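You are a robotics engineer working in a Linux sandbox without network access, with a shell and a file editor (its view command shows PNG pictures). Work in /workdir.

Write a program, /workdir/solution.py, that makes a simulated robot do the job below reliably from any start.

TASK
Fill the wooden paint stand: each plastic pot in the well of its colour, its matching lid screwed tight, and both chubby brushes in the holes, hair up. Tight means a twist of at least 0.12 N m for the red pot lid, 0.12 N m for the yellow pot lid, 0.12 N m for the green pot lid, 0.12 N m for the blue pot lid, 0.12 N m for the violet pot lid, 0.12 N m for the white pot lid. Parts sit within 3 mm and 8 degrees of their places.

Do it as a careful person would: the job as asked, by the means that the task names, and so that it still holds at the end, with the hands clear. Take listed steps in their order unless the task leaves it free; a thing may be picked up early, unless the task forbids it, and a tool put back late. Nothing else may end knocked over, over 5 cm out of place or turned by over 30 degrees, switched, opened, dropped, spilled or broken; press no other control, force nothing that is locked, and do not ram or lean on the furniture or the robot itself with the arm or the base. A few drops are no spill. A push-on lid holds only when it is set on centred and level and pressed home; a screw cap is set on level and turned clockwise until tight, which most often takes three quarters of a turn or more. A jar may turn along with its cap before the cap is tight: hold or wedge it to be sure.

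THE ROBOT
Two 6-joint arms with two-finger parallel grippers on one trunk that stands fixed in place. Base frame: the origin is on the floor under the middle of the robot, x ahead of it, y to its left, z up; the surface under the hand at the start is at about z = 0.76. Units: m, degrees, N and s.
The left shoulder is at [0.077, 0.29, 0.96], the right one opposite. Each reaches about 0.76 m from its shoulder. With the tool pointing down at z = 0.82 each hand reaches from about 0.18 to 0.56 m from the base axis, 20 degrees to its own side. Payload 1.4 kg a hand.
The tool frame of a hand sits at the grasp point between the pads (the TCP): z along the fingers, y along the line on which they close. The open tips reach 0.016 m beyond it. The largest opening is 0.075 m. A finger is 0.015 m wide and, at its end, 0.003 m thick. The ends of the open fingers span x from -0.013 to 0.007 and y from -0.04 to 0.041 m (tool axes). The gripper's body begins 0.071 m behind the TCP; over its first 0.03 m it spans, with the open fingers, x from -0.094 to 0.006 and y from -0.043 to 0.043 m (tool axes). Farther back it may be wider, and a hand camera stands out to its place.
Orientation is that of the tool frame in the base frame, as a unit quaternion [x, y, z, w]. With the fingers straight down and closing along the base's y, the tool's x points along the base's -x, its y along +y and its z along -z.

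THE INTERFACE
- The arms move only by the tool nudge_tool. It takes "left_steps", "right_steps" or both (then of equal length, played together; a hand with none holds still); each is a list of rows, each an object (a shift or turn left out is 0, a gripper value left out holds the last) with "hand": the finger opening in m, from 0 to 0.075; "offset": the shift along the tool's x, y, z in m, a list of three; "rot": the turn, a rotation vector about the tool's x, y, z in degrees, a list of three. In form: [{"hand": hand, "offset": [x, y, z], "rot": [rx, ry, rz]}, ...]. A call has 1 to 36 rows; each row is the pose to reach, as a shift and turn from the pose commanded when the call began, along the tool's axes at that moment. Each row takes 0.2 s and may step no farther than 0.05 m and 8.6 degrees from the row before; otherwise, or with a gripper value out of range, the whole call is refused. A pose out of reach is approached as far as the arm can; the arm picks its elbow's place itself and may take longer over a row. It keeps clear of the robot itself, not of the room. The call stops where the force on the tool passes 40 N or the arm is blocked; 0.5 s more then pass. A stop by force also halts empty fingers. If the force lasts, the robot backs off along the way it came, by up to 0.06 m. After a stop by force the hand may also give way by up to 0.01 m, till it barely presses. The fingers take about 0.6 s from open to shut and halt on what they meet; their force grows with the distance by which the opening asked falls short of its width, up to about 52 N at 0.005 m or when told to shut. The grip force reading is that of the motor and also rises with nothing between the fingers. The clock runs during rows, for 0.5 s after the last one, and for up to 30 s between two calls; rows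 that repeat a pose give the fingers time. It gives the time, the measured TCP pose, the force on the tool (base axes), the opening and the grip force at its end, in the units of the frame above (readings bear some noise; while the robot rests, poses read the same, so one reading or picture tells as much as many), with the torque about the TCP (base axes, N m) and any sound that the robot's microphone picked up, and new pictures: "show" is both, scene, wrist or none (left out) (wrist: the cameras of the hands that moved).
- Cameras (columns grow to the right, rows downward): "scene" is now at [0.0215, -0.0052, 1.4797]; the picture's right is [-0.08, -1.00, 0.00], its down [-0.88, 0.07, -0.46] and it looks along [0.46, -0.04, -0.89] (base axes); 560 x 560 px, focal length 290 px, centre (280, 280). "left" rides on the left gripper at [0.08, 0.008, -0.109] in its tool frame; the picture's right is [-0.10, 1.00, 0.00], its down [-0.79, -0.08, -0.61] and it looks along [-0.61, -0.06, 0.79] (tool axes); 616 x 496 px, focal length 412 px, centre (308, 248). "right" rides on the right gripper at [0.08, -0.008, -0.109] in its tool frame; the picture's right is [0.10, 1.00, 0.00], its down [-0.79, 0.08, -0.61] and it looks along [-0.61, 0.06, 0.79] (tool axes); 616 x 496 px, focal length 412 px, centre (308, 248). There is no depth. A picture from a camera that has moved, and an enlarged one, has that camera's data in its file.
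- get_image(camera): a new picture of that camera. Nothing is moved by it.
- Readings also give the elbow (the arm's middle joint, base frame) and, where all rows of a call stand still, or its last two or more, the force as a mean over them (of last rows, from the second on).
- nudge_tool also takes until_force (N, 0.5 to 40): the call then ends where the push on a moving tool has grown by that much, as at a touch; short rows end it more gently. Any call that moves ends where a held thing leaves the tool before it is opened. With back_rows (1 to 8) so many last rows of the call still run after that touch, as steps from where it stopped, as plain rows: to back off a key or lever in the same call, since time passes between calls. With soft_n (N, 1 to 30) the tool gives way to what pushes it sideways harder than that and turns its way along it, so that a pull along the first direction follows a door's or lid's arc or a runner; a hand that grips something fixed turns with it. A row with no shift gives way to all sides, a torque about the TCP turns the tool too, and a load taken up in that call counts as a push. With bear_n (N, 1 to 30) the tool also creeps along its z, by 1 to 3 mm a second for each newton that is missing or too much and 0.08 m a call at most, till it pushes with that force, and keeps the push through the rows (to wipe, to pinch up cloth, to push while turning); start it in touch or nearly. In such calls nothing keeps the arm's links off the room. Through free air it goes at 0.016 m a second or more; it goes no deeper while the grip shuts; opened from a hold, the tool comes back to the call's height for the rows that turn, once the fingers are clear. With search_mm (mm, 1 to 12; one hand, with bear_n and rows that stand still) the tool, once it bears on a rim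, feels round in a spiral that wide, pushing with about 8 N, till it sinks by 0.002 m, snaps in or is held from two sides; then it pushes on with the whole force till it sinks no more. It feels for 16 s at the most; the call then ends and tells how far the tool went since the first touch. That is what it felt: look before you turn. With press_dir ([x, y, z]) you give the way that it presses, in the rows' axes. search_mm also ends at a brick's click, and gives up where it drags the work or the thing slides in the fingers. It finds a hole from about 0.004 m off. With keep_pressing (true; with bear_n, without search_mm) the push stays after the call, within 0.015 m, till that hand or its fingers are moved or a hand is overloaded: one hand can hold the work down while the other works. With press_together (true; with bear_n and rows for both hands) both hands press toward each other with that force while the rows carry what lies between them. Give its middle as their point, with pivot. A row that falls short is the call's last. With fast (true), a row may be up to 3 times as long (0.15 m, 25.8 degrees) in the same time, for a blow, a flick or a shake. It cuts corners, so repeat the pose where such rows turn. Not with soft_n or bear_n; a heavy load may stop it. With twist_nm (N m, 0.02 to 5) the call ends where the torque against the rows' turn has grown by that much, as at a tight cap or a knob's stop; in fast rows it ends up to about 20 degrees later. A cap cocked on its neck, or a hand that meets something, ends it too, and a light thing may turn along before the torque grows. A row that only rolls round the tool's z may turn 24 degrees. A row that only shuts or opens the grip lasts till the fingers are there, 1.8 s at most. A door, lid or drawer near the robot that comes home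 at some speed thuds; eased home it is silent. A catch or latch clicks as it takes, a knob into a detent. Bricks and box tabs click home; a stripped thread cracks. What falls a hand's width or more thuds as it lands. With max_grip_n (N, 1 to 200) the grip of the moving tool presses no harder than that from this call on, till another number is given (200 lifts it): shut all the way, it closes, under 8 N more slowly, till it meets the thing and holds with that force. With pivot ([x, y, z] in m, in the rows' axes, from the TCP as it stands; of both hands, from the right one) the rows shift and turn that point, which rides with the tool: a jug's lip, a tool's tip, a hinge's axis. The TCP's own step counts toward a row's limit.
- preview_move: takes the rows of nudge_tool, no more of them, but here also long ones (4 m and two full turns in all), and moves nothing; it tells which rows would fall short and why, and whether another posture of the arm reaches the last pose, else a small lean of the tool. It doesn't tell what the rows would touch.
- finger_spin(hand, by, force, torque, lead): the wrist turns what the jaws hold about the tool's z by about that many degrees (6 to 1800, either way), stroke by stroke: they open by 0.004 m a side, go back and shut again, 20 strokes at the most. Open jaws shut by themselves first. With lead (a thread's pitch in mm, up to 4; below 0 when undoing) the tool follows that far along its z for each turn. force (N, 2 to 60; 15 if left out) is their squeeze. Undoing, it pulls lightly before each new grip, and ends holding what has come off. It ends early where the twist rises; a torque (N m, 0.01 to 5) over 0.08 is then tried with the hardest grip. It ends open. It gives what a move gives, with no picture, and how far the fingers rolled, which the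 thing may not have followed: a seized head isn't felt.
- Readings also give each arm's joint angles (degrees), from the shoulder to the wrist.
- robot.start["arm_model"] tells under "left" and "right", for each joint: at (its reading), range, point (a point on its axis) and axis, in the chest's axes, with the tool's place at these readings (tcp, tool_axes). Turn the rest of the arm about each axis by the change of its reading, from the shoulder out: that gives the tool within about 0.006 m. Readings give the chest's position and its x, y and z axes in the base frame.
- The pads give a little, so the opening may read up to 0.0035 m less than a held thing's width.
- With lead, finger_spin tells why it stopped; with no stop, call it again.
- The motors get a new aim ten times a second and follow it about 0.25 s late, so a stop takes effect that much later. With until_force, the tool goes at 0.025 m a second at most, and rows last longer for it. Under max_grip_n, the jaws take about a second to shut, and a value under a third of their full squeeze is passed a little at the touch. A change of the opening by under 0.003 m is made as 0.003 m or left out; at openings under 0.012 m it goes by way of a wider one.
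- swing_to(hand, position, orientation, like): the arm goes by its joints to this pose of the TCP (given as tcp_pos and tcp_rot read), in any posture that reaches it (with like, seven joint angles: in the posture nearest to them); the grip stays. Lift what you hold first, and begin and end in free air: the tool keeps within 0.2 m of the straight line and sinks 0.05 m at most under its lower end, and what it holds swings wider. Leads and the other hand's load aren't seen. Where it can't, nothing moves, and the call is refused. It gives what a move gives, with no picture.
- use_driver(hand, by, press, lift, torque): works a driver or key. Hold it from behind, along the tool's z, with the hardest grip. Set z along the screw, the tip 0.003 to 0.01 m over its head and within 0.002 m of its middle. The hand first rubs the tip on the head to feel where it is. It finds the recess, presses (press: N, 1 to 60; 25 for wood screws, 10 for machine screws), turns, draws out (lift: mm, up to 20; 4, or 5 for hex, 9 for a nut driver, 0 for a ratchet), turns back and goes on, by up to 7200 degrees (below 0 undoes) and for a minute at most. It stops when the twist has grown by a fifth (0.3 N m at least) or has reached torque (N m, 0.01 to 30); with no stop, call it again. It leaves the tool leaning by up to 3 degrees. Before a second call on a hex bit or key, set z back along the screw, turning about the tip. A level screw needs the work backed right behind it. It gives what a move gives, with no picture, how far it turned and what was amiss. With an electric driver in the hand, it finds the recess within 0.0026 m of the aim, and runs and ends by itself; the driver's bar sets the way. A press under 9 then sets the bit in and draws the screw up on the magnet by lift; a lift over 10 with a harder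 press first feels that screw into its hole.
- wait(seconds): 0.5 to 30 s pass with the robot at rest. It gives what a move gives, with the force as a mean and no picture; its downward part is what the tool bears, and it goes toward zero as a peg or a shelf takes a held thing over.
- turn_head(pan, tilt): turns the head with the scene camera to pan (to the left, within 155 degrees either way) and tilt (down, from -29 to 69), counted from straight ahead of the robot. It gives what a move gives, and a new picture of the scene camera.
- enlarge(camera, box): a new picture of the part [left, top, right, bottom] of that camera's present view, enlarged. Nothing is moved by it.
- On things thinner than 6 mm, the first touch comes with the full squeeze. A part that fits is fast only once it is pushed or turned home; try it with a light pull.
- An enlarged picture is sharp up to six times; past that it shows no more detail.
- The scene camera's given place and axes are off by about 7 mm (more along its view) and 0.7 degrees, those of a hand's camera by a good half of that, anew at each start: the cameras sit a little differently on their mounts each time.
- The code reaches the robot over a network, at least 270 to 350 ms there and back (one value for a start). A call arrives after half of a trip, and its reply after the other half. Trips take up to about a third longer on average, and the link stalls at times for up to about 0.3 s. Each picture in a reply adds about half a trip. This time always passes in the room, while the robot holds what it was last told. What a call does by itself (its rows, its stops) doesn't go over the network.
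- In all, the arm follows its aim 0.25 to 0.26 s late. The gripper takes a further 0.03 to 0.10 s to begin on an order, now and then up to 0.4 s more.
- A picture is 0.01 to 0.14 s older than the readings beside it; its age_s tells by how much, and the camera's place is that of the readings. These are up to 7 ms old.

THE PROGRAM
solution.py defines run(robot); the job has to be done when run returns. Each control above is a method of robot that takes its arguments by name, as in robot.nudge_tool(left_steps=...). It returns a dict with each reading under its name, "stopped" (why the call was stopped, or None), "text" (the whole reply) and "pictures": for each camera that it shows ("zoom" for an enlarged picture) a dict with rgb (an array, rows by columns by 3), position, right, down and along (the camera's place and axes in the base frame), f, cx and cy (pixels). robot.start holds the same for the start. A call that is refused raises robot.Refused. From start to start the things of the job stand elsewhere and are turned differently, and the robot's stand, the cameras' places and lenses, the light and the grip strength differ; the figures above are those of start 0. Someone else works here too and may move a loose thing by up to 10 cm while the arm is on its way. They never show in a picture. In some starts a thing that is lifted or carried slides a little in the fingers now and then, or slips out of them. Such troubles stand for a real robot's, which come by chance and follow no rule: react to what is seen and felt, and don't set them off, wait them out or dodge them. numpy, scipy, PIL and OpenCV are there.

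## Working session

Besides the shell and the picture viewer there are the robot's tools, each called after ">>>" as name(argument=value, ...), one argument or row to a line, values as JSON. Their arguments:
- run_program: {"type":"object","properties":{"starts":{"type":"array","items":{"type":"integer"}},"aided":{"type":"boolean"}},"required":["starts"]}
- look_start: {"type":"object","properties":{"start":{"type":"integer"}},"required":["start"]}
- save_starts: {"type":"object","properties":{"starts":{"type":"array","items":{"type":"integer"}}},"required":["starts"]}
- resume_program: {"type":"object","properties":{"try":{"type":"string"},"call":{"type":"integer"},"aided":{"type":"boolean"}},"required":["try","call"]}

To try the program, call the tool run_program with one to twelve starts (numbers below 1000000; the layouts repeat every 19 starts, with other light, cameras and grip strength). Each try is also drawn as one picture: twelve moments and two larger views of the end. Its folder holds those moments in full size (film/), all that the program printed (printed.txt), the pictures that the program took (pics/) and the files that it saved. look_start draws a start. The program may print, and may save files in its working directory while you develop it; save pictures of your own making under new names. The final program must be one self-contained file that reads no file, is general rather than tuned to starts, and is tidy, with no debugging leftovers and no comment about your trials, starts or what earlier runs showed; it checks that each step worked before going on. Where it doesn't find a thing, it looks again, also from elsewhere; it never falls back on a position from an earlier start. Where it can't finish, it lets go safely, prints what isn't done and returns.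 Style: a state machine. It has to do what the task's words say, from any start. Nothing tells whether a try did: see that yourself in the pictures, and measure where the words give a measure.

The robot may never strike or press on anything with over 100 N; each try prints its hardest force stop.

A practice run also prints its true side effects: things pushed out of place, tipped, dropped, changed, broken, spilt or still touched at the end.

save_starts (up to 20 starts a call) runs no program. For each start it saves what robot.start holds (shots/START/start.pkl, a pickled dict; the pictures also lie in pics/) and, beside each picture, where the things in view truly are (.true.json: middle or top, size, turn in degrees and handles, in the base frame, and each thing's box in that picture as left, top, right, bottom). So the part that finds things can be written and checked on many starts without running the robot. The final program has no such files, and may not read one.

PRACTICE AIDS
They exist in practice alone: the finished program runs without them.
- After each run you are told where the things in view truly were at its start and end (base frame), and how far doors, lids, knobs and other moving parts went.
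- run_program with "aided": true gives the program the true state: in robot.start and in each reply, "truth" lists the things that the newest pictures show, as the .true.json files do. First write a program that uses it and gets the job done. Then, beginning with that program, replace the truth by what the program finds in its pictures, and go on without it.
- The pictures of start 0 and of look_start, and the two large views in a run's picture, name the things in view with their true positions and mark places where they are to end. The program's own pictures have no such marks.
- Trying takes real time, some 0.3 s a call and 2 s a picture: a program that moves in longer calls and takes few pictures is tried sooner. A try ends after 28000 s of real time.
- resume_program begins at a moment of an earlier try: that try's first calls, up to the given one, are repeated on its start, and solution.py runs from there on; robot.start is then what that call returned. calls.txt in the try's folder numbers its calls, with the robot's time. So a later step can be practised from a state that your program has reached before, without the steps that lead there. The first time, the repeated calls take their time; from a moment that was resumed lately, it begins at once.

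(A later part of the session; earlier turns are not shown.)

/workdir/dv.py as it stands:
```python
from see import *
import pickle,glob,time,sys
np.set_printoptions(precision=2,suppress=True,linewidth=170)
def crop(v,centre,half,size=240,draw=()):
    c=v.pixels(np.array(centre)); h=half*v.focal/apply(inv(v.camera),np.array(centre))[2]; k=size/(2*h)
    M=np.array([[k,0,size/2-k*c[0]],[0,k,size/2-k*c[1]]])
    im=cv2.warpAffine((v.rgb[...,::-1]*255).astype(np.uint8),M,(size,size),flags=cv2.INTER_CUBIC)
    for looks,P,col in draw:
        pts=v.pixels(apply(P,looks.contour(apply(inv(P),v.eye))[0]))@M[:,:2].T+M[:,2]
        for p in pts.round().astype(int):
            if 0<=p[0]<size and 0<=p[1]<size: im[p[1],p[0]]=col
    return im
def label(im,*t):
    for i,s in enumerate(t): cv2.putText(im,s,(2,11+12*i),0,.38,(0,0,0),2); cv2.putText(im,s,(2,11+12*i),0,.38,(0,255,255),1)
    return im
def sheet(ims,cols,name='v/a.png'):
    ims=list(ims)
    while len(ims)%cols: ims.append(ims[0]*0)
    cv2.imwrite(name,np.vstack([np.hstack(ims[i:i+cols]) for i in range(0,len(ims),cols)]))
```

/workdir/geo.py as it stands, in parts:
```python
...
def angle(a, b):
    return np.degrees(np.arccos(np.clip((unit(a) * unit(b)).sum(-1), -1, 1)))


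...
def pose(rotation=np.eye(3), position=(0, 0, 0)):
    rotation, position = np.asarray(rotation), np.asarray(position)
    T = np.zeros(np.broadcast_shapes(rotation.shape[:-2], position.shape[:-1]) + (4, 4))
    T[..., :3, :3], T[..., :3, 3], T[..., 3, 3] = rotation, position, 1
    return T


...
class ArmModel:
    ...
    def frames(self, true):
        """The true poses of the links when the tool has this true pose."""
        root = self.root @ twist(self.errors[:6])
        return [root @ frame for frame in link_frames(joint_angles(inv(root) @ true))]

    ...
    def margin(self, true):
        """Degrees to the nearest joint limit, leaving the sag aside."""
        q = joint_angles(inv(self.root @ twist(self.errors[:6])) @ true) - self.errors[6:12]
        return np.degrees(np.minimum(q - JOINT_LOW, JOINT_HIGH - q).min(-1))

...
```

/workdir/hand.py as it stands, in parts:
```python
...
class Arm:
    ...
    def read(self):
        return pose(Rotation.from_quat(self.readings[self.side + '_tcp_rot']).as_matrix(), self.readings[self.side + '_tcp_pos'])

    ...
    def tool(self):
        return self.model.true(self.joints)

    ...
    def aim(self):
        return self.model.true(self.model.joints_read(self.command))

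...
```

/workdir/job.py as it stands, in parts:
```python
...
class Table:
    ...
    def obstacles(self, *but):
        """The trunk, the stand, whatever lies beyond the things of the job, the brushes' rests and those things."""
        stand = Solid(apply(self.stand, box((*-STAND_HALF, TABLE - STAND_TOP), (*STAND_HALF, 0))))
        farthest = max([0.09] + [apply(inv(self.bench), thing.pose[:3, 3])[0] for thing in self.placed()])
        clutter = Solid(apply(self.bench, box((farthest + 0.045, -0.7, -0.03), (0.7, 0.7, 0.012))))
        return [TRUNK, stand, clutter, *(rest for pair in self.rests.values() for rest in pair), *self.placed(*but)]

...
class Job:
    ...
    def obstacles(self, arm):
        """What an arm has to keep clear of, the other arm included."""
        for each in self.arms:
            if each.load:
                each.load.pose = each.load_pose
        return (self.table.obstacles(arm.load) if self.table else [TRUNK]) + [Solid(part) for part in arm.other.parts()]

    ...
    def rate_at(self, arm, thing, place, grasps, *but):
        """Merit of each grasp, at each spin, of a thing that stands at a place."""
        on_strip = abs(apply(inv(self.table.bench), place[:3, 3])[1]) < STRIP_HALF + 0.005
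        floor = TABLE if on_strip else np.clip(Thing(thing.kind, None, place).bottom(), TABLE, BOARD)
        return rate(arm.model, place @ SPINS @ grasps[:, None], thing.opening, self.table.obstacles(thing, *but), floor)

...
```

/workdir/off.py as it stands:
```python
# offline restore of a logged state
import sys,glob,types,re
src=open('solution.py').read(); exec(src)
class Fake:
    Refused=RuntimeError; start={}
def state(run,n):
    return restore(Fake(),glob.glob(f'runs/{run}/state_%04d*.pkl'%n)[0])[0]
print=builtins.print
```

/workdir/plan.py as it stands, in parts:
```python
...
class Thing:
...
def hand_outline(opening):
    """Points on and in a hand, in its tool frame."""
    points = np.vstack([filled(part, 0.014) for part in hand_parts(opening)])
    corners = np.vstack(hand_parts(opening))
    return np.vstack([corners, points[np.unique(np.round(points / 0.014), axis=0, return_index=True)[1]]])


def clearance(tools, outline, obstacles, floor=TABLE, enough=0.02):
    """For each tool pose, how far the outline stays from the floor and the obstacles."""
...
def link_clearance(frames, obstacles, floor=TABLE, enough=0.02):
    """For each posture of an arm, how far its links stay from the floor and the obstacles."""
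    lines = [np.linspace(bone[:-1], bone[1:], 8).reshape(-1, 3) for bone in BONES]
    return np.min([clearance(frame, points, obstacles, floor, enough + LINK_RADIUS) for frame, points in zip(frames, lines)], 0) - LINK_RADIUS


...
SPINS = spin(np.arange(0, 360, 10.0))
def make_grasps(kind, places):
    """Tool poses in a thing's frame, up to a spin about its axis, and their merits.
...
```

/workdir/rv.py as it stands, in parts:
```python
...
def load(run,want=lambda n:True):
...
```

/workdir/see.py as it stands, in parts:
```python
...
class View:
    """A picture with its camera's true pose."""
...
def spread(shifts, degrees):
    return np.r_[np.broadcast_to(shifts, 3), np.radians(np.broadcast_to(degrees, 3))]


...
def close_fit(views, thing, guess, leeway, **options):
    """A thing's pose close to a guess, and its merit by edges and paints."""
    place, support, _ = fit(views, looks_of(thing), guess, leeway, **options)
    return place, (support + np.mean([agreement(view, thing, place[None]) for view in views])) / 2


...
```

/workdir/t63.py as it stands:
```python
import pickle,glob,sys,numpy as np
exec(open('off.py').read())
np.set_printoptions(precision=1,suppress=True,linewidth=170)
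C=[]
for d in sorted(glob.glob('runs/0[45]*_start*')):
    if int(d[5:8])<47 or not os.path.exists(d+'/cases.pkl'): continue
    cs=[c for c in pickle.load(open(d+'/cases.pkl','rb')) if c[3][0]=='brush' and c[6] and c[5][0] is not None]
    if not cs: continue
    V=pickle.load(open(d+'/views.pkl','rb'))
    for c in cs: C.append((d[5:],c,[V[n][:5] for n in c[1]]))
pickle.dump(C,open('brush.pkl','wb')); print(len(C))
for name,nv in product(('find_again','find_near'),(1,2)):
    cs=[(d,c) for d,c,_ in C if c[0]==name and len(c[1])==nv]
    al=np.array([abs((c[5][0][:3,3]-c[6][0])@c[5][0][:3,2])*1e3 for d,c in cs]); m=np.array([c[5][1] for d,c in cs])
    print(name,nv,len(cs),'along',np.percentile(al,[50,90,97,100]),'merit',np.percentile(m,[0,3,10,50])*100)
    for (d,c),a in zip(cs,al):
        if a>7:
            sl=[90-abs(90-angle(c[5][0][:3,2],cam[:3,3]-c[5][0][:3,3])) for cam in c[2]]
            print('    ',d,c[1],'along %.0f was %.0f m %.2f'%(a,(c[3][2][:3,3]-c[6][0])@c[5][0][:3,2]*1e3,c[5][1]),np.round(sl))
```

```bash
cd /workdir && OMP_NUM_THREADS=1 python3 t63.py 2>&1 | cut -c1-200; grep -n "plant_brush" -A14 runs/059_start156/log.txt | cut -c1-200 | head -90
```

```text
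566
find_again 1 168 along [  1.9   5.7  56.9 205.3] merit [18.4 32.2 55.1 75.6]
     049_start101 [1722] along 84 was 82 m 0.20 [63.]
     049_start101 [1725] along 75 was 74 m 0.37 [53.]
     049_start101 [1750] along 83 was 120 m 0.22 [61.]
     049_start101 [1754] along 86 was 87 m 0.20 [81.]
     049_start103 [1357] along 16 was -13 m 0.32 [82.]
     049_start103 [1380] along 12 was -13 m 0.18 [85.]
     049_start103 [1455] along 14 was -14 m 0.21 [70.]
     049_start104 [1698] along 57 was 69 m 0.32 [78.]
     049_start104 [1701] along 205 was -83 m 0.37 [39.]
     059_start152 [1733] along 12 was -5 m 0.48 [79.]
     059_start156 [1364] along 17 was -6 m 0.65 [62.]
     059_start156 [1378] along 19 was -11 m 0.40 [75.]
     059_start156 [1381] along 33 was 4 m 0.67 [64.]
     059_start156 [1389] along 8 was 32 m 0.82 [54.]
find_again 2 149 along [ 1.6  3.8  5.2 45.9] merit [42.2 66.9 70.4 78.1]
     057_start137 [1379, 1376] along 46 was 2 m 0.53 [10. 60.]
     059_start156 [1330, 1326] along 13 was -2 m 0.73 [74. 78.]
     059_start156 [1368, 1364] along 13 was -16 m 0.42 [55. 63.]
find_near 1 33 along [ 2.7  4.8 12.2 28.5] merit [56.6 63.9 78.3 86.6]
     051_start116 [1285] along 12 was 0 m 0.79 [48.]
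     057_start137 [1396] along 29 was 44 m 0.64 [85.]
find_near 2 216 along [ 1.5  2.6  4.5 28.8] merit [43.8 62.4 73.4 82. ]
     051_start116 [1289, 1285] along 16 was 1 m 0.65 [ 4. 45.]
     057_start137 [1399, 1396] along 29 was 44 m 0.58 [90. 87.]
     057_start137 [1418, 1421] along 10 was 27 m 0.75 [78. 69.]
285:#1321 plant_brush chubby brush t=2634 real=1693
286-  #1326 rest chubby brush 1  [ 486.6 -132.2  782.8] m0.85 err [-2.3 -0.4 -1.2] tilt 92/90
287-  #1330 rest chubby brush 2  [ 501.9 -133.6  783.6] m0.73 err [13.1 -1.8 -0.4] tilt 90/90
288-  LEANT 2 margins 0.5 -> 6.1
289-  #1337 take right chubby brush grip [42.1 -0.  13.5] lean -91/0.0 w 9.1
290-  #1346 anchor [ 0.5  0.7 -2.2] [ 0.   0.1 -0.1]
291-  #1350 anchor [-0.9 -1.7 -1.9] [ 0.2  0.1 -0.2]
292-  #1351 SAYS nudge_tool heard: thud | stopped in row 18 (right hand): the held thing left the tool; the commanded pose is now the measured one
293-trouble: the left arm stopped in row 18 (right hand): the held thing left the tool; the commanded pose is now the measured one
294-#1351 recover chubby brush t=2712 real=1728
295-#1353 survey chubby brush t=2716 real=1730
296-  INSPECT red jar 0.68 [-1.9  0.2 -0.2] tilt 1.3
297-  INSPECT green jar 0.72 [-1.  -0.2 -0.1] tilt 1.7
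298-  INSPECT violet jar 0.74 [-1.5  0.6 -0.1] tilt 1.3
299-  INSPECT yellow jar 0.60 [-1.3 -0.7 -0.1] tilt 2.1
--
303:#1359 plant_brush chubby brush t=2731 real=1753
304-  #1364 rest chubby brush 1  [599.5 -51.2 781.2] m0.65 err [-22.4  -9.4  15.2] tilt 93/90
305-  #1368 rest chubby brush 2 WEAK [599.5 -51.2 781.2] m0.42 err [-22.4  -9.4  15.2] tilt 93/90
306-trouble: the chubby brush is not seen where it should be
307-#1368 recover chubby brush t=2768 real=1773
308-#1368 survey chubby brush t=2768 real=1773
309-  INSPECT red jar 0.69 [-1.9  0.3 -0.2] tilt 1.5
310-  INSPECT green jar 0.71 [-1.  -0.1 -0.1] tilt 1.6
311-  INSPECT violet jar 0.74 [-1.5  0.7 -0.1] tilt 1.3
312-  INSPECT yellow jar 0.60 [-1.4 -0.7 -0.1] tilt 2.4
313-  INSPECT blue jar 0.73 [-1.5  0.1 -0.1] tilt 2.5
314-  INSPECT white jar 0.82 [-1.3 -0.2 -0.1] tilt 1.1
315-  lost []
316:#1373 plant_brush chubby brush t=2780 real=1793
317-  #1378 rest chubby brush 1 WEAK [605.  -41.7 784.5] m0.40 err [-16.8   0.   18.5] tilt 91/90
318-  #1381 rest chubby brush 1  [620.7  -7.4 781.2] m0.67 err [-1.1 34.4 15.2] tilt 90/90
319-  #1381 take left chubby brush False
320-  #1389 rest chubby brush 1  [623.1 -49.7 776.4] m0.82 err [ 1.3 -7.9 10.4] tilt 93/90
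321-  #1389 take right chubby brush False
322-  #1393 rest chubby brush 1  [622.5 -46.9 773.3] m0.87 err [ 0.7 -5.1  7.3] tilt 92/90
323-  #1398 rest chubby brush 2  [622.5 -41.1 764.8] m0.71 err [ 0.7  0.7 -1.2] tilt 90/90
324-  #1403 LAG right cmd [600.8 -86.2 748. ] read [609. -86. 769.] deg [-2.7  0.3  0.1] q [ 19.1  55.8 102.6 -32.1   6.7 107.7]
325-  #1403 GLIDE right worst [ 5.8  0.  13.1] of [ 2.4  7.6 14.4]
326-trouble: something holds the right hand back
327-#1403 recover chubby brush t=2873 real=1832
328-#1403 survey chubby brush t=2873 real=1832
329-  INSPECT red jar 0.68 [-1.9  0.2 -0.2] tilt 1.2
330-  INSPECT green jar 0.71 [-1.  -0.1 -0.1] tilt 1.6
--
336:#1408 plant_brush chubby brush t=2882 real=1845
337-  #1413 rest chubby brush 1  [467.5 271.2 782.9] m0.81 err [ 1.6  4.  -1.1] tilt 91/90
338-  #1416 rest chubby brush 2  [465.9 270.2 783.7] m0.81 err [ 0.1  3.  -0.3] tilt 90/90
339-  #1423 take left chubby brush grip [ 1.3 -0.   6.4] lean -113/0.0 w 10.8
340-  #1429 held left chubby brush 1  moved [ 1.5  4.8 -0.1] 0.4 deg m0.79 err [-1.5  2.1 -2.5] tilt 60/60
341-  #1432 held left chubby brush 2  moved [ 2.3  5.5 -0.6] 0.5 deg m0.80 err [-1.9  3.  -3.5] tilt 60/60
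342-  #1439 take right chubby brush grip [39.2 -0.  21.2] lean -68/0.0 w 10.1
343-  #1439 met at [-119.3   -0.4  870.6] axis [ 0.7 -0.5  0.5]
344-  #1451 anchor [ 0.1 -0.  -1.1] [ 0.1  0.  -0.2]
345-  #1455 anchor [-0.8 -2.1 -1.4] [ 0.2 -0.1 -0.2]
346-  #1457 held right chubby brush 2  moved [-0.5 -0.9 -1.5] 0.2 deg m0.80 err [ 0.2 -0.4 -0.7] tilt 0/0
347-  #1474 INSERT right chubby brush True h 0.3 [1.  1.7 0.3] tilt 0.3 grip [38.7 -0.9 19.7] lean -67/0.1 w 10.1 lands 14 beside [0. 0.]
348-  #1479 anchor [-0.1 -1.7 -1.8] [ 0.   0.1 -0.4]
349-  #1482 anchor [ 0.2  0.7 -1.4] [ 0.1  0.1 -0. ]
350-  INSPECT chubby brush 0.75 [-0.2  1.  -0.9] tilt 0.3
--
365:#1498 plant_brush chubby brush t=3084 real=1976
366-trouble: no hand can get at the chubby brush
367-#1498 recover chubby brush t=3084 real=1977
368-#1498 survey chubby brush t=3084 real=1977
369-  INSPECT red jar 0.68 [-1.9  0.4 -0.2] tilt 1.7
370-  INSPECT green jar 0.72 [-0.9 -0.  -0.1] tilt 1.4
371-  INSPECT violet jar 0.74 [-1.5  0.5 -0.1] tilt 1.3
372-  INSPECT yellow jar 0.60 [-1.3 -0.7 -0.1] tilt 2.0
373-  INSPECT blue jar 0.73 [-1.4  0.2 -0.1] tilt 2.4
374-  INSPECT white jar 0.81 [-1.3 -0.  -0.1] tilt 1.1
375-  INSPECT chubby brush 0.72 [-0.6  0.5 -0.1] tilt 0.3
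376-  lost []
377:#1501 plant_brush chubby brush t=3084 real=1983
378-trouble: no hand can get at the chubby brush
379-#1501 recover chubby brush t=3084 real=1984
380-#1501 survey chubby brush t=3084 real=1984
381-  INSPECT red jar 0.68 [-2.   0.4 -0.2] tilt 1.7
382-  INSPECT green jar 0.71 [-0.9 -0.1 -0.1] tilt 1.6
383-  INSPECT violet jar 0.74 [-1.5  0.5 -0.1] tilt 1.4
384-  INSPECT yellow jar 0.60 [-1.3 -0.7 -0.1] tilt 2.0
385-  INSPECT blue jar 0.73 [-1.5  0.2 -0.1] tilt 2.5
386-  INSPECT white jar 0.81 [-1.2 -0.  -0.1] tilt 1.0
387-  INSPECT chubby brush 0.71 [-0.6  0.5 -0.1] tilt 0.3
388-  lost []
389:#1504 plant_brush chubby brush t=3084 real=1988
390-trouble: no hand can get at the chubby brush
391-#1504 recover chubby brush t=3084 real=1989
392-#1504 survey chubby brush t=3084 real=1989
393-  INSPECT red jar 0.69 [-1.9  0.4 -0.2] tilt 1.7
```

```bash
cd /workdir && cat > t68.py <<'EOF'
exec(open('off.py').read())
np.set_printoptions(precision=1,suppress=True,linewidth=170)
J=state('059_start156',1403); L,R=J.arms
print(J.table.stand[:3,3]*1e3,J.table.stand[:3,0],J.off*1e3)
print(R.tool[:3,3]*1e3,R.tool[:3,:3].T*100,R.opening)
print('aim',R.aim[:3,3]*1e3)
ob=J.table.obstacles()
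for o in ob:
    print(o if isinstance(o,Thing) else o.corners.mean(0)*1e3, clearance(R.tool[None],hand_outline(R.opening),[o],0,.1)*1e3, link_clearance(R.model.frames(R.tool[None]),[o],0,.1)*1e3)
for b in J.table.brushes: print(b.pose[:3,3]*1e3,b.pose[:3,2])
EOF
python3 t68.py; python3 rv.py 059_start156 1354-1398
```

```text
[518.9  56.2 788. ] [ 1. -0.  0.] [3.9 6.2 0. ]
[601.  -84.  789.8] [[ -6.2  97.4  21.9]
 [ 53.9 -15.2  82.8]
 [ 84.   17.  -51.5]] 0.0276
aim [593.9 -84.1 768.4]
[-16.   0. 795.] [100.] [50.2]
[518.9  56.2 774. ] [9.] [37.3]
[943.5  53.9 779. ] [43.4] [100.]
[404.5 274.  772.6] [100.] [100.]
[484.  264.8 770.5] [100.] [100.]
red jar [100.] [100.]
green jar [72.6] [100.]
violet jar [43.1] [100.]
yellow jar [100.] [100.]
blue jar [56.4] [100.]
white jar [25.1] [91.4]
chubby brush [-0.8] [100.]
chubby brush [100.] [100.]
[622.5 -41.1 764.8] [ 0.3  1.  -0. ]
[465.1 267.  785.5] [ 1.  -0.1 -0. ]
```

View /workdir/v/a.png

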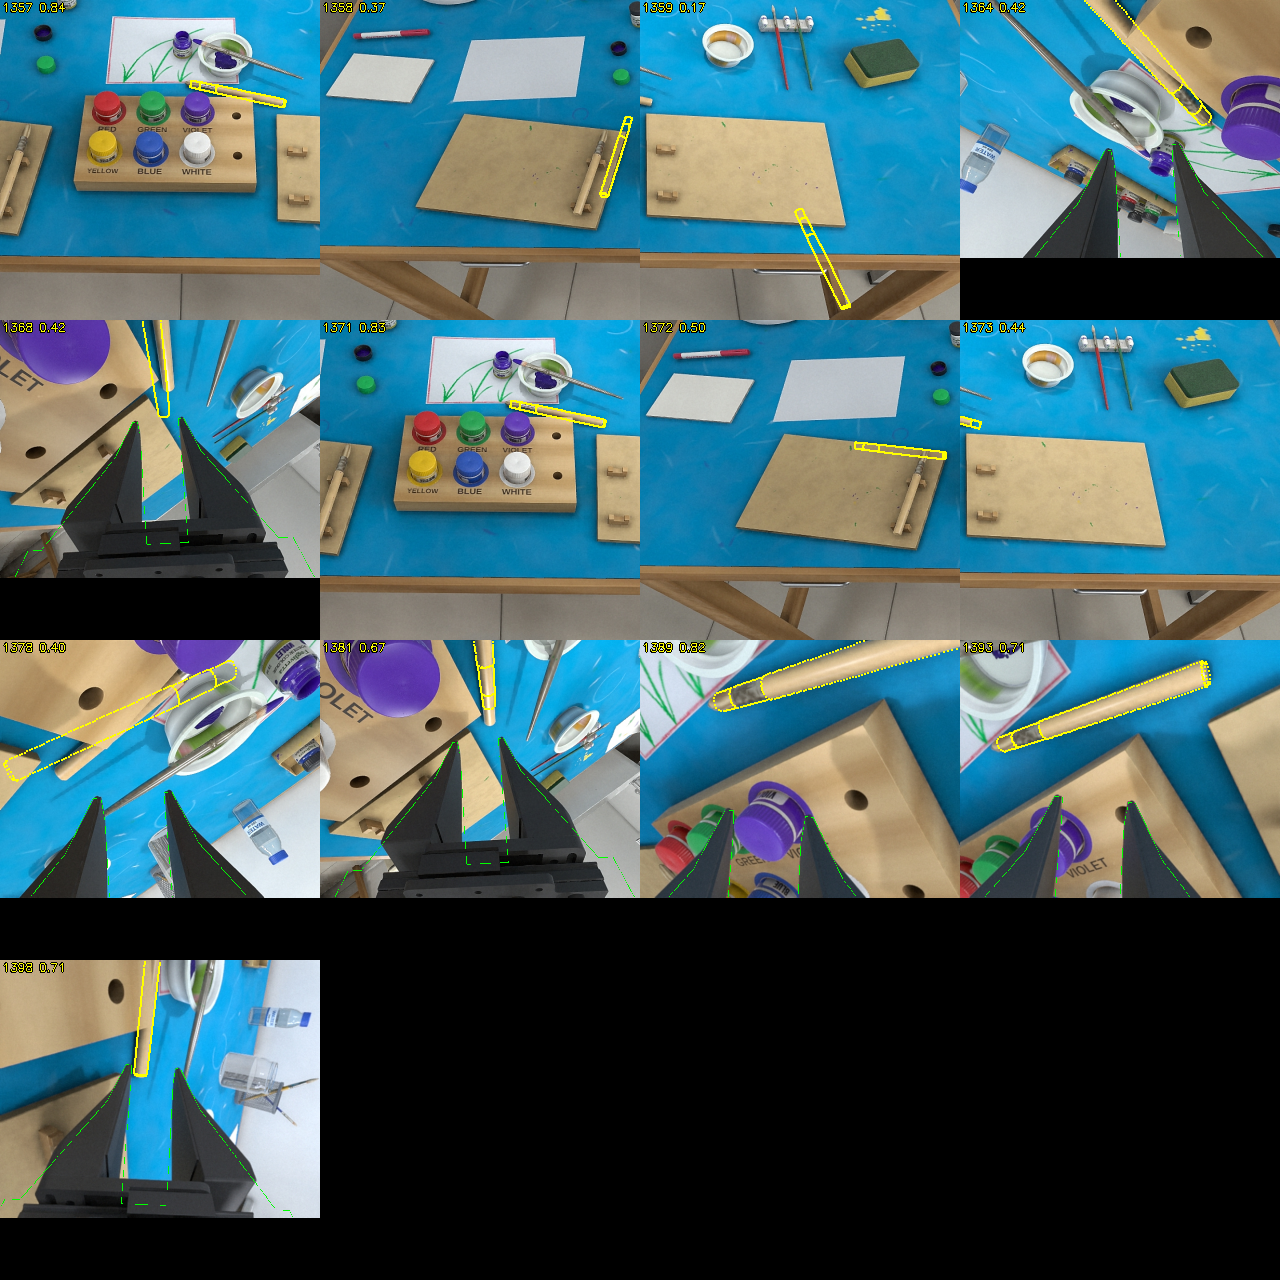

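```bash
cd /workdir && cat > t69.py <<'EOF'
exec(open('off.py').read())
np.set_printoptions(precision=1,suppress=True,linewidth=170)
J=state('059_start156',1498); b=J.table.brushes[0]; print(b.pose[:3,3]*1e3,b.pose[:3,2])
for h in (-.07,-.06,-.04,-.02,0,.02,.04):
  for a in (.006,.012):
    g,m=make_grasps('brush',[(h,a,0)])
    print(h,a,[ (np.isfinite(r).sum(), r.max().round(2)) for arm in J.arms for r in [J.rate_at(arm,b,b.pose,g)]], [(arm.model.margin(b.pose@SPINS@g[:,None])>2).sum() for arm in J.arms])
EOF
OMP_NUM_THREADS=1 python3 t69.py; grep -h "rest chubby" runs/059_start156/log.txt | tail -3
```

```text
[604.  -41.6 784.4] [ 0.3  1.  -0. ]
-0.07 0.006 [(np.int64(1), np.float64(1.63)), (np.int64(0), np.float64(-inf))] [np.int64(113), np.int64(275)]
-0.07 0.012 [(np.int64(0), np.float64(-inf)), (np.int64(10), np.float64(2.5))] [np.int64(112), np.int64(271)]
-0.06 0.006 [(np.int64(0), np.float64(-inf)), (np.int64(0), np.float64(-inf))] [np.int64(115), np.int64(279)]
-0.06 0.012 [(np.int64(0), np.float64(-inf)), (np.int64(0), np.float64(-inf))] [np.int64(118), np.int64(269)]
-0.04 0.006 [(np.int64(0), np.float64(-inf)), (np.int64(0), np.float64(-inf))] [np.int64(135), np.int64(269)]
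-0.04 0.012 [(np.int64(0), np.float64(-inf)), (np.int64(0), np.float64(-inf))] [np.int64(130), np.int64(267)]
-0.02 0.006 [(np.int64(0), np.float64(-inf)), (np.int64(0), np.float64(-inf))] [np.int64(164), np.int64(264)]
-0.02 0.012 [(np.int64(0), np.float64(-inf)), (np.int64(0), np.float64(-inf))] [np.int64(172), np.int64(262)]
0 0.006 [(np.int64(0), np.float64(-inf)), (np.int64(0), np.float64(-inf))] [np.int64(185), np.int64(153)]
0 0.012 [(np.int64(0), np.float64(-inf)), (np.int64(0), np.float64(-inf))] [np.int64(188), np.int64(166)]
0.02 0.006 [(np.int64(0), np.float64(-inf)), (np.int64(0), np.float64(-inf))] [np.int64(205), np.int64(137)]
0.02 0.012 [(np.int64(0), np.float64(-inf)), (np.int64(0), np.float64(-inf))] [np.int64(201), np.int64(141)]
0.04 0.006 [(np.int64(0), np.float64(-inf)), (np.int64(0), np.float64(-inf))] [np.int64(207), np.int64(100)]
0.04 0.012 [(np.int64(0), np.float64(-inf)), (np.int64(0), np.float64(-inf))] [np.int64(206), np.int64(100)]
  #1398 rest chubby brush 2  [622.5 -41.1 764.8] m0.71 err [ 0.7  0.7 -1.2] tilt 90/90
  #1413 rest chubby brush 1  [467.5 271.2 782.9] m0.81 err [ 1.6  4.  -1.1] tilt 91/90
  #1416 rest chubby brush 2  [465.9 270.2 783.7] m0.81 err [ 0.1  3.  -0.3] tilt 90/90
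```

```bash
cd /workdir && cat > t70.py <<'EOF'
exec(open('off.py').read())
np.set_printoptions(precision=1,suppress=True,linewidth=170)
C=pickle.load(open('brush.pkl','rb'))
def mk(raw,cam):
    _,f,c,op,im=raw; v=View(dict(rgb=cv2.imdecode(im,1)[...,::-1],f=f,cx=c[0]+.5,cy=c[1]+.5),cam); v.open=(cv2.imdecode(op,0)>0).astype(np.float32); return v
res=[]
for d,c,raws in C:
    if c[0]!='find_again' or len(c[1])!=2: continue
    th=Thing(*c[3]); sl=[90-abs(90-angle(th.pose[:3,2],cam[:3,3]-th.pose[:3,3])) for cam in c[2]]
    vs=[mk(r,cam) for r,cam in zip(raws,c[2])]; row=[]
    def err(p,m):
        e=(p[:3,3]-c[6][0])*1e3; ax=p[:3,2]; return [e@ax,e@np.cross(Z,ax),e[2],m*100]
    row+=err(th.pose,0)+err(*c[5])
    for order in (1,-1):
        row+=err(*close_fit(vs[::order],th,th.pose,spread([0.005,0.005,0.008],[1.5,1.5,10])))
    row=np.array(row); res.append(row)
    if np.abs(row.reshape(4,4)[1:,:3]).max()>4.5: print(d,c[1],np.round(sl),row)
res=np.array(res); print(np.abs(res).mean(0),'\n',np.percentile(np.abs(res),95,0),'\n',np.percentile(res,[0,3,10],0)[:,3::4])
EOF
OMP_NUM_THREADS=1 python3 t70.py
```

```text
048_start13 [1571, 1568] [85. 78.] [-1.5 -4.3  0.6  0.  -2.2 -4.1  0.7 74.5 -2.  -4.1 -0.1 74.4 -1.7 -4.7  0.3 73.5]
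048_start17 [1824, 1821] [82. 74.] [-0.8 -4.5 -0.   0.  -1.4 -4.1 -0.5 70.5 -1.4 -4.1 -0.4 68.5 -0.9 -4.8  0.  66.5]
048_start17 [1887, 1884] [85. 65.] [-3.5  4.   1.6  0.  -3.   4.   1.  87.2 -3.   4.   1.  86.6 -3.4  4.5  1.1 87.1]
049_start101 [1818, 1815] [77. 80.] [-4.6  1.4 13.7  0.  -1.2 -2.3  0.5 70.6 -4.2  1.6 12.8 50.2 -4.2  1.1 12.2 52.1]
049_start102 [1782, 1779] [81. 88.] [-4.7 -0.9  0.3  0.  -3.4 -2.3  1.  79.4 -5.2 -2.2  0.1 78.8 -4.7 -1.5  0.6 79.9]
049_start103 [1334, 1331] [85. 82.] [-6.8  0.   4.9  0.  -4.8  2.5  0.  72.  -4.7  2.5  0.1 72.  -5.9  2.5  0.1 77.2]
049_start103 [1481, 1478] [86. 85.] [-5.7 -1.7 13.9  0.  -3.4  1.9 -0.1 85.5 -4.4 -2.1 13.5 28.2 -4.4 -1.9 14.7 43.6]
049_start103 [1504, 1500] [86. 79.] [-4.5  0.2 12.7  0.  -4.1  4.   2.1 74.4 -4.2 -0.3 13.5 49.5 -4.3  0.3 12.8 52.4]
049_start104 [1519, 1516] [84. 60.] [-3.5  2.   1.6  0.  -3.7  0.8  4.5 85.1 -3.9  0.8  4.5 83.9 -5.3  1.3  3.9 81. ]
049_start108 [1703, 1700] [85. 72.] [-6.1  0.3  1.2  0.  -6.1 -0.7  1.2 79.1 -6.1 -0.7  1.1 78.8 -6.4 -0.1  1.4 80.3]
051_start114 [1887, 1884] [79. 88.] [-4.3  0.5 -1.2  0.  -5.2 -3.   0.3 79.9 -5.1 -3.   0.3 79.7 -4.6 -2.3  0.7 81.5]
051_start119 [1663, 1660] [85. 87.] [-4.3 -6.3 -2.7  0.  -4.6  0.1  0.7 77.4 -4.2 -4.  -1.4 59.9 -4.6 -3.5 -0.8 59.3]
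051_start121 [1799, 1795] [82. 78.] [-2.3 -5.2 -0.7  0.  -5.3 -2.9  1.4 79.7 -5.3 -2.9  1.3 79.9 -4.  -2.9  1.5 77.6]
053_start124 [1465, 1462] [85. 86.] [-4.6  1.5 -0.2  0.  -3.7  0.9  1.  73.4 -3.7  0.9  1.  74.3 -4.9  0.6  1.1 79.2]
053_start127 [1748, 1745] [85. 80.] [-0.7 -8.6 -2.   0.  -2.6 -3.5  0.1 70.3 -2.3 -6.3 -1.2 54.3 -1.6 -6.2 -0.7 58.9]
056_start140 [1524, 1521] [81. 89.] [-1.5  0.1 -0.2  0.  -4.7 -2.3  0.8 82.9 -4.7 -2.3  0.8 82.6 -3.8 -1.8  1.2 82.5]
056_start145 [1584, 1581] [87. 67.] [ 2.5  8.7 -5.3  0.  -1.8  0.6  0.6 78.5 -1.3  7.7 -6.  55.7 -0.3  6.5 -3.7 58.5]
057_start137 [1379, 1376] [12. 66.] [ 1.4  3.1 -2.4  0.  45.9 -0.2 -0.2 52.6 -0.7  3.7 -0.2 43.4 -0.5  4.3 -1.4 42. ]
059_start156 [1330, 1326] [78. 80.] [-2.2 -0.6 -1.2  0.  13.1 -1.  -0.4 73.  -1.5 -0.8 -0.6 67.4 -2.4 -0.5 -1.1 67.1]
059_start156 [1368, 1364] [55. 62.] [-16.8  18.3  15.2   0.  -13.5  14.9  12.3  42.2 -13.4  14.6  12.   42.4 -13.2  14.5  11.8  41.9]
059_start156 [1398, 1393] [80. 57.] [-5.  -1.9  7.3  0.   0.8 -0.5 -1.2 71.1 -4.8 -2.4  7.4 49.1 -4.6 -1.8  6.5 48. ]
059_start159 [1674, 1671] [82. 59.] [-1.4 -2.7  1.3  0.  -2.9 -2.9  1.3 71.6 -4.8 -2.8  1.  69.7 -3.  -2.1  1.8 71.2]
[ 2.1  2.1  1.5  0.   2.3  1.8  0.8 77.   1.9  1.9  1.1 74.6  1.9  2.   1.1 75.1] 
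 [ 4.8  5.   4.5  0.   4.7  3.8  2.1 84.6  4.7  4.   3.4 84.2  4.6  4.   3.4 84.3] 
 [[ 0.  42.2 28.2 41.9]
 [ 0.  66.9 49.3 49.5]
 [ 0.  70.4 66.2 66.5]]
```

```bash
cd /workdir && grep -h "take .* chubby brush grip" runs/0[45]*/log.txt | awk '{print $NF}' | sort -n | uniq -c | tr '\n' ';'; echo; grep -H "take .* chubby brush grip" runs/0[45]*/log.txt | awk '$NF<9.85' | cut -c1-160; echo; grep -h "HANGS" runs/05*/log.txt | awk '{print $3, $4}' | sort | uniq -c | tr '\n' ';'; echo; grep -H "HANGS False" runs/0[45]*/log.txt | cut -c1-100
```

```text
      1 9.1;      1 9.2;     12 9.9;     15 10.0;     50 10.1;     30 10.2;     20 10.3;      2 10.4;      1 10.5;     10 10.6;      8 10.7;     18 10.8;     10 10.9;      1 11.0;
runs/057_start137/log.txt:  #1406 take right chubby brush grip [41.7 -0.  16.4] lean -75/-0.0 w 9.2
runs/059_start156/log.txt:  #1337 take right chubby brush grip [42.1 -0.  13.5] lean -91/0.0 w 9.1

      1 False 0.03;      2 False 0.04;      1 False 0.05;      1 False 0.10;      1 False 0.16;      1 False 0.18;      1 False 0.22;      1 False 0.23;      1 False 0.29;      1 False 0.32;      1 False 0.46;      1 False 0.48;      1 True 0.65;      1 True 0.80;      2 True 0.82;      2 True 0.83;      2 True 0.84;      1 True 0.85;      6 True 0.86;      5 True 0.87;      5 True 0.88;      4 True 0.89;      9 True 0.90;      7 True 0.91;     10 True 0.92;     10 True 0.93;      8 True 0.94;     12 True 0.95;     10 True 0.96;     13 True 0.97;     13 True 0.98;     12 True 0.99;     20 True 1.00;
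runs/056_start137/log.txt:  #1219 HANGS False 0.22
runs/056_start139/log.txt:  #999 HANGS False 0.05
runs/056_start139/log.txt:  #1025 HANGS False 0.04
runs/056_start139/log.txt:  #1051 HANGS False 0.03
runs/056_start139/log.txt:  #1327 HANGS False 0.10
runs/056_start141/log.txt:  #959 HANGS False 0.23
runs/056_start146/log.txt:  #1342 HANGS False 0.16
runs/056_start146/log.txt:  #1366 HANGS False 0.29
runs/056_start146/log.txt:  #1390 HANGS False 0.18
runs/059_start152/log.txt:  #1648 HANGS False 0.46
runs/059_start152/log.txt:  #1652 HANGS False 0.48
runs/059_start158/log.txt:  #348 HANGS False 0.32
runs/059_start158/log.txt:  #1127 HANGS False 0.04
```

```bash
cd /workdir && grep -n -v "INSPECT" runs/059_start152/log.txt | sed -n '/#12[5-9][0-9] /,$p' | cut -c1-220 | head -150
```

```text
192:  #1251 held right blue lid 1  moved [-0.8  0.  -1. ] 1.5 deg m0.97 err [-4.8 -5.2  2. ] tilt 2/1
193:  #1254 held right blue lid 1  moved [ 0.2  0.  -0.3] 0.2 deg m0.88 err [-2.5  0.8  0.2] tilt 1/1
194:  #1256 rest blue pot 1  [290.  -38.1 780.3] m0.83 err [-2.3  0.9  1.3] tilt 0/0
195:  #1266 INSERT right blue lid True h -1.6 [-0.2  0.2 -1.6] tilt 0.3 grip [-0.7  0.  14.2] lean -2/-0.5 w 35.7 lands 6 beside [0. 0.]
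196:#1268 screw_lid blue t=2306 real=1607
197:  #1283 SAYS nudge_tool right hand out of reach, approached as far as the arm can: row 2 (row 2: the arm would meet the robot's body; short by 0.0 m and 6.0 degrees)
198:trouble: the right arm fell short
199:#1283 recover blue t=2329 real=1616
200:  #1284 LAG right cmd [268.4 -10.  810.2] read [266.9 -10.  789.3] deg [-0.2 -0.4  0.1] q [  60.2   26.2  119.    30.    -2.6 -101.4]
201:  #1285 LAG right cmd [267.3 -11.4 870.9] read [266.6 -13.6 843. ] deg [-0.9 -0.6  0.2] q [  59.9   19.1  114.6   42.2   -2.7 -101.7]
202:#1285 survey blue t=2333 real=1618
203:  #1286 LAG right cmd [ 317.6 -447.9  952.4] read [ 319.  -448.3  923.5] deg [-0.7  1.4 -0.6] q [-25.1  14.3 101.3  64.2  -0.5 -36.2]
204:  #1287 LAG right cmd [ 143.4 -556.7 1000. ] read [ 147.9 -557.4  975.8] deg [ 0.8  0.5 -0.6] q [-70.8  10.   94.7  75.8   0.8   0.7]
209:  lost []
210:#1290 stage_pot blue t=2342 real=1626
211:#1290 screw_lid blue t=2342 real=1626
212:  #1291 LAG right cmd [ 143.4 -556.7 1000. ] read [ 147.8 -557.6  975.9] deg [ 0.9  0.4 -0.6] q [-70.7  10.   94.7  75.8   0.9   0.7]
213:  #1292 LAG right cmd [ 310.4 -460.7  950.4] read [ 311.1 -461.6  924.4] deg [-0.4  1.  -0.1] q [-28.3  14.  101.3  64.2  -1.  -36.3]
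214:  #1293 LAG right cmd [ 385.  -223.9  897.6] read [ 385.9 -225.8  872. ] deg [-1.  -0.1  0.4] q [ 18.6  17.8 108.6  51.4  -3.1 -76.2]
215:  #1294 LAG right cmd [271.6  -9.1 857.4] read [271.6  -9.9 834.7] deg [-0.1 -0.7  0.2] q [  58.4   20.   115.4   40.3   -4.5 -109.2]
216:  #1297 LAG right cmd [270.9  -8.7 843.4] read [270.5  -9.1 821.5] deg [ 0.1 -0.7  0. ] q [  58.6   21.5  116.8   37.3   -4.5 -109.1]
217:  #1298 LAG right cmd [270.1  -8.8 842.9] read [269.2  -9.1 820.1] deg [ 0.1 -1.  -0.2] q [  58.8   21.5  117.1   36.9   -4.5 -109.2]
218:  #1299 LAG right cmd [269.6  -8.5 839.4] read [269.6  -9.1 816.5] deg [-0.  -1.3 -0.2] q [  58.8   22.2  117.1   36.4   -4.4 -109.1]
219:  #1300 LAG right cmd [268.3  -7.8 834.3] read [267.7  -7.7 811.9] deg [ 0.3 -1.4 -0.1] q [  59.4   22.5  118.    34.6   -4.1 -108.3]
220:  #1301 LAG right cmd [268.3  -7.8 834.3] read [267.3  -7.7 811.9] deg [ 0.3 -1.2 -0.1] q [  59.5   22.5  118.1   34.5   -4.  -108.2]
221:  #1303 FORCE right [-2.4 -1.1 25.7] q [ 58.8  31.4 105.5  37.5  -1.  -49.7] at [297.6 -31.2 804.5]
222:  #1304 FORCE right [ 0.9 -0.3 24.2] q [ 51.9  34.6 100.   39.5  -3.3   3.1] at [297.7 -29.9 803.4]
223:  #1305 FORCE right [ 0.9 -3.6 25.6] q [ 45.4  31.1 106.5  36.9  -4.9  57.3] at [298.  -29.5 803.4]
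224:  #1306 FORCE right [ 0.2 -7.4 30. ] q [ 44.2  24.6 118.4  30.3  -7.3 110.3] at [298.9 -23.8 803.2]
225:  #1310 HANGS True 0.91
226:  #1312 held right blue jar 1  moved [-1.3 -0.1 -0.2] 3.1 deg m0.88 err [-2.4  1.6  2.9] tilt 2/1
227:#1312 tighten_lid blue t=2397 real=1653
228:  #1319 held right blue jar 1  moved [-0.1  6.1  0.9] 0.9 deg m0.78 err [-3.1  1.   1.8] tilt 90/90
229:  #1322 held right blue jar 2  moved [1.3 6.3 0.2] 1.0 deg m0.73 err [-2.   0.1  1.2] tilt 91/90
230:  #1329 take left blue jar grip [ 0.2 -0.  15.7] lean 180/0.0 w 34.4
231:  #1329 met at [-58.5  -1.4 951.7] axis [ 0. -1.  0.]
232:  #1367 LAG right cmd [369.6 -21.5 950.3] read [358.4 -18.7 939.5] deg [-4.3  1.8 -3.3] q [ 19.   32.8 129.2 -76.5 -80.1  38.8]
233:  #1370 LAG right cmd [367.6 -21.9 945.5] read [357.2 -19.  936.5] deg [-4.   2.5 -3.5] q [ 18.9  35.4 127.8 -79.4 -80.6  49.2]
234:  #1371 LAG right cmd [366.8 -22.  943.9] read [356.4 -19.  934.8] deg [-4.   2.7 -4.1] q [ 18.9  36.7 127.4 -81.7 -80.7  53.1]
235:  #1372 LAG right cmd [365.9 -22.2 942.4] read [355.3 -19.5 933.2] deg [-3.8  2.7 -4.2] q [ 18.8  37.8 127.4 -83.9 -80.6  57.1]
236:  #1373 LAG right cmd [364.9 -22.3 940.9] read [355.  -19.4 932.8] deg [-3.5  3.  -4.5] q [ 18.8  38.2 127.  -83.5 -80.7  59.3]
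237:  #1374 LAG right cmd [363.8 -22.4 939.4] read [354.2 -19.5 932. ] deg [-3.2  3.1 -4.3] q [ 18.8  38.8 126.8 -84.  -80.7  62.6]
238:  #1375 LAG right cmd [362.7 -22.5 938.1] read [353.3 -19.7 930.6] deg [-3.2  3.2 -4.3] q [ 18.8  40.3 126.4 -87.  -80.7  67.4]
239:  #1376 LAG right cmd [361.5 -22.6 936.7] read [352.5 -19.9 929.7] deg [-2.9  3.1 -4.9] q [ 18.8  40.9 126.4 -87.9 -80.6  70.1]
240:  #1377 LAG right cmd [360.2 -22.7 935.5] read [351.3 -19.9 928.6] deg [-2.7  3.2 -4.5] q [ 18.8  41.9 126.2 -89.3 -80.5  74.1]
241:  #1378 LAG right cmd [358.9 -22.8 934.3] read [350.5 -20.  928.2] deg [-2.6  3.3 -4.6] q [ 18.8  43.  125.9 -91.4 -80.5  78.4]
242:  #1379 LAG right cmd [357.5 -22.9 933.1] read [349.7 -20.1 927.4] deg [-2.3  3.2 -5.2] q [ 18.8  43.5 126.1 -92.1 -80.3  80.8]
243:  #1380 LAG right cmd [356.1 -23.  932.1] read [349.4 -20.2 927.4] deg [-1.8  3.3 -6.3] q [ 18.8  43.4 126.1 -91.  -80.3  81.7]
244:  #1384 SAYS nudge_tool right hand out of reach, approached as far as the arm can: row 1 (row 1: joint 4 at its end (1 is at the shoulder); short by 0.008 m and 3.0 degrees)
245:trouble: the right arm fell short
246:#1384 recover blue t=2509 real=1723
247:#1388 survey blue t=2516 real=1726
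252:  lost []
253:#1395 stage_pot blue t=2538 real=1746
254:  #1400 rest blue jar 1  [ 328.4 -168.1  780.3] m0.81 err [-2.9  1.9  2.3] tilt 89/89
255:  #1403 rest blue jar 2  [ 328.2 -167.4  780. ] m0.80 err [-3.1  2.5  2. ] tilt 89/89
256:  #1409 GLIDE left worst [ 3.6 -4.9  6. ] of [1.3 1.5 8.5 8.2]
257:  #1410 LAG left cmd [ 313.5 -167.7  781.4] read [ 316.  -176.8  794.8] deg [-0.7 -2.4  0.9] q [-59.9  42.9 104.  -16.2  13.3  28.3]
258:  #1410 take left blue jar grip [19.2 -0.  -2.7] lean -137/0.0 w 35.7
259:  #1413 held left blue jar 1  moved [ 0.5 -1.8  0.7] 5.1 deg m0.80 err [-3.4  2.5  1.9] tilt 96/92
260:  #1416 held left blue jar 2  moved [ 0.5 -0.   1.9] 6.8 deg m0.71 err [-1.3  2.5  2. ] tilt 96/92
261:  #1416 held left blue jar 1  moved [ 0.3 -1.6 -0.6] 0.6 deg m0.78 err [-2.9  3.2  1.8] tilt 96/92
262:  #1423 held left blue jar 1  moved [-2.5 -2.9  0.6] 7.2 deg m0.69 err [-1.6  1.   3.3] tilt 87/88
263:  #1426 held left blue jar 2  moved [-4.2 -4.2  0.2] 5.6 deg m0.82 err [-1.6 -0.7  5.4] tilt 88/88
264:  #1433 take right blue jar grip [ 9.8  0.  20. ] lean -38/-0.0 w 35.8
265:  #1433 met at [-120.9   30.8  867.4] axis [ 0.5 -0.9 -0. ]
266:  #1439 held right blue jar 1  moved [ 1.4 -0.1  2.6] 2.2 deg m0.82 err [-3.   1.9  5.6] tilt 90/88
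267:  #1443 held right blue jar 1  moved [-0.2  0.   0.2] 0.2 deg m0.85 err [-1.9  1.5  3.5] tilt 1/3
268:  #1449 down right [292.6 -35.8 779. ]
269:#1449 screw_lid blue t=2668 real=1829
270:  #1482 HANGS True 0.95
271:  #1484 held right blue jar 1  moved [2.9 0.  0.8] 2.1 deg m0.84 err [-1.5 -0.4 -1.1] tilt 4/4
272:#1484 tighten_lid blue t=2740 real=1864
273:  #1491 held right blue jar 1  moved [ 2.4  6.5 -3.8] 1.2 deg m0.75 err [-2.5 -1.  -0.1] tilt 91/90
274:  #1494 held right blue jar 2  moved [ 1.8  6.1 -3.4] 1.5 deg m0.74 err [-2.9 -0.8  0.2] tilt 91/90
275:  #1501 take left blue jar grip [-0.7 -0.  16. ] lean 180/-0.0 w 34.4
276:  #1501 met at [-58.5  -0.4 979.4] axis [-0. -1.  0.]
277:  twists True 11 0 7 8 17 10 15 15 18 25 17 47
278:  #1519 held right blue jar 1  moved [ 0.2  0.1 -0.2] 0.1 deg m0.77 err [-1.5  2.6  5.8] tilt 90/90
279:#1519 seat_jar blue t=2810 real=1906
280:  #1523 held right blue jar 1  moved [-0.1 -0.1  0.1] 0.1 deg m0.82 err [-1.6 -0.5 -1.9] tilt 1/1
281:  #1525 anchor [0.6 0.6 0.4] [-0.1  0.1 -0.4]
282:  #1535 INSERT right blue jar True h -2.0 [-0.  -0.5 -2. ] tilt 0.1 grip [ 3.6 -0.  27.3] lean 2/0.2 w 35.6 lands 15 beside [0. 0.]
283:  SEATED blue jar off [-0.3  0.6  0. ] tilt 0
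284:#1538 inspect_jar blue t=2844 real=1929
286:#1542 survey blue t=2861 real=1935
292:  lost []
293:#1545 stage_pot white t=2861 real=1939
294:  #1549 rest white pot 1  [400.3 388.2 785.7] m0.92 err [7.  3.2 2.7] tilt 21/20
295:  #1549 take left white pot False
296:  #1554 rest white pot 1  [399.2 388.3 785.5] m0.94 err [5.9 3.3 2.5] tilt 21/20
297:  #1557 rest white pot 2  [399.2 387.8 786.9] m0.91 err [5.9 2.8 3.9] tilt 20/20
298:  #1564 take left white pot grip [-0.3  0.   4.4] lean 0/-0.0 w 34.4
299:  #1567 held left white pot 1  moved [-0.8  0.2  1.2] 1.1 deg m0.92 err [5.6 1.5 2.9] tilt 19/20
300:  #1571 held left white pot 1  moved [-0.2 -0.   0.2] 0.1 deg m0.94 err [-0.6  2.2 -0.1] tilt 0/1
301:  #1577 down left [292.6 -35.8 779. ]
302:#1577 set_lid white t=2927 real=1970
303:  #1584 rest white lid 1  [ 300.7 -495.5  774.6] m0.84 err [-7.6 -4.5  3.6] tilt 20/18
304:  #1587 rest white lid 2  [ 301.  -496.4  777.6] m0.92 err [-7.3 -5.5  6.6] tilt 15/18
305:  #1594 take right white lid grip [-1.3 -0.  11.4] lean 0/0.0 w 35.8
306:  #1597 held right white lid 1  moved [-0.4  0.   1.1] 2.1 deg m0.92 err [-7.2 -4.7  5. ] tilt 17/18
307:  #1601 held right white lid 1  moved [ 0.3 -0.  -0.5] 1.6 deg m0.75 err [-2.2  0.1  0.2] tilt 2/0
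308:  #1603 rest white pot 1  [289.6 -37.8 780.1] m0.94 err [-2.7  0.2  1.1] tilt 0/0
309:  #1614 INSERT right white lid True h -1.2 [ 1.5 -0.5 -1.2] tilt 0.3 grip [-1.4 -0.  12.1] lean 1/-0.6 w 35.8 lands 6 beside [0. 0.]
310:#1616 screw_lid white t=3003 real=2008
311:  #1648 HANGS False 0.46
312:trouble: the white lid has not taken hold
313:#1648 recover white t=3069 real=2039
314:#1648 survey white t=3069 real=2039
315:  #1652 HANGS False 0.48
321:  lost ['white pot']
322:#1655 seek white t=3081 real=2058
323:#1663 stage_pot white t=3081 real=2082
324:#1663 put_aside white t=3081 real=2082
325:#1668 survey white t=3124 real=2096
331:  lost ['white pot']
332:#1673 seek white t=3133 real=2107
333:#1681 stage_pot white t=3133 real=2127
334:trouble: no hand can get at the white pot
335:#1681 recover white t=3133 real=2129
336:#1681 survey white t=3133 real=2129
342:  lost ['white pot']
343:#1684 seek white t=3133 real=2139
344:#1692 stage_pot white t=3133 real=2157
345:trouble: no hand can get at the white pot
346:#1692 recover white t=3133 real=2158
347:#1692 survey white t=3133 real=2158
353:  lost ['white pot']
354:#1695 seek white t=3133 real=2165
355:#1703 stage_pot white t=3133 real=2181
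356:trouble: no hand can get at the white pot
357:#1703 recover white t=3133 real=2182
358:#1703 survey white t=3133 real=2182
364:  lost ['white pot']
365:#1706 seek white t=3133 real=2189
366:#1714 stage_pot white t=3133 real=2204
367:trouble: no hand can get at the white pot
368:#1714 recover white t=3133 real=2205
369:#1714 survey white t=3133 real=2205
375:  lost ['white pot']
376:#1717 seek white t=3133 real=2212
377:#1725 stage_pot white t=3133 real=2225
378:trouble: no hand can get at the white pot
379:#1725 recover white t=3133 real=2226
380:#1725 survey white t=3133 real=2226
386:  lost ['white pot']
387:#1728 plant_brush chubby brush t=3133 real=2234
388:  #1733 rest chubby brush 1 WEAK [ 390.8 -244.6  785.6] m0.48 err [-5.5  1.3  1.6] tilt 92/90
389:  #1736 rest chubby brush 1  [ 390.6 -249.8  783.2] m0.88 err [-5.7 -3.8 -0.8] tilt 92/90
390:  #1743 take right chubby brush grip [42.   0.  12.7] lean -82/-0.0 w 10.2
```

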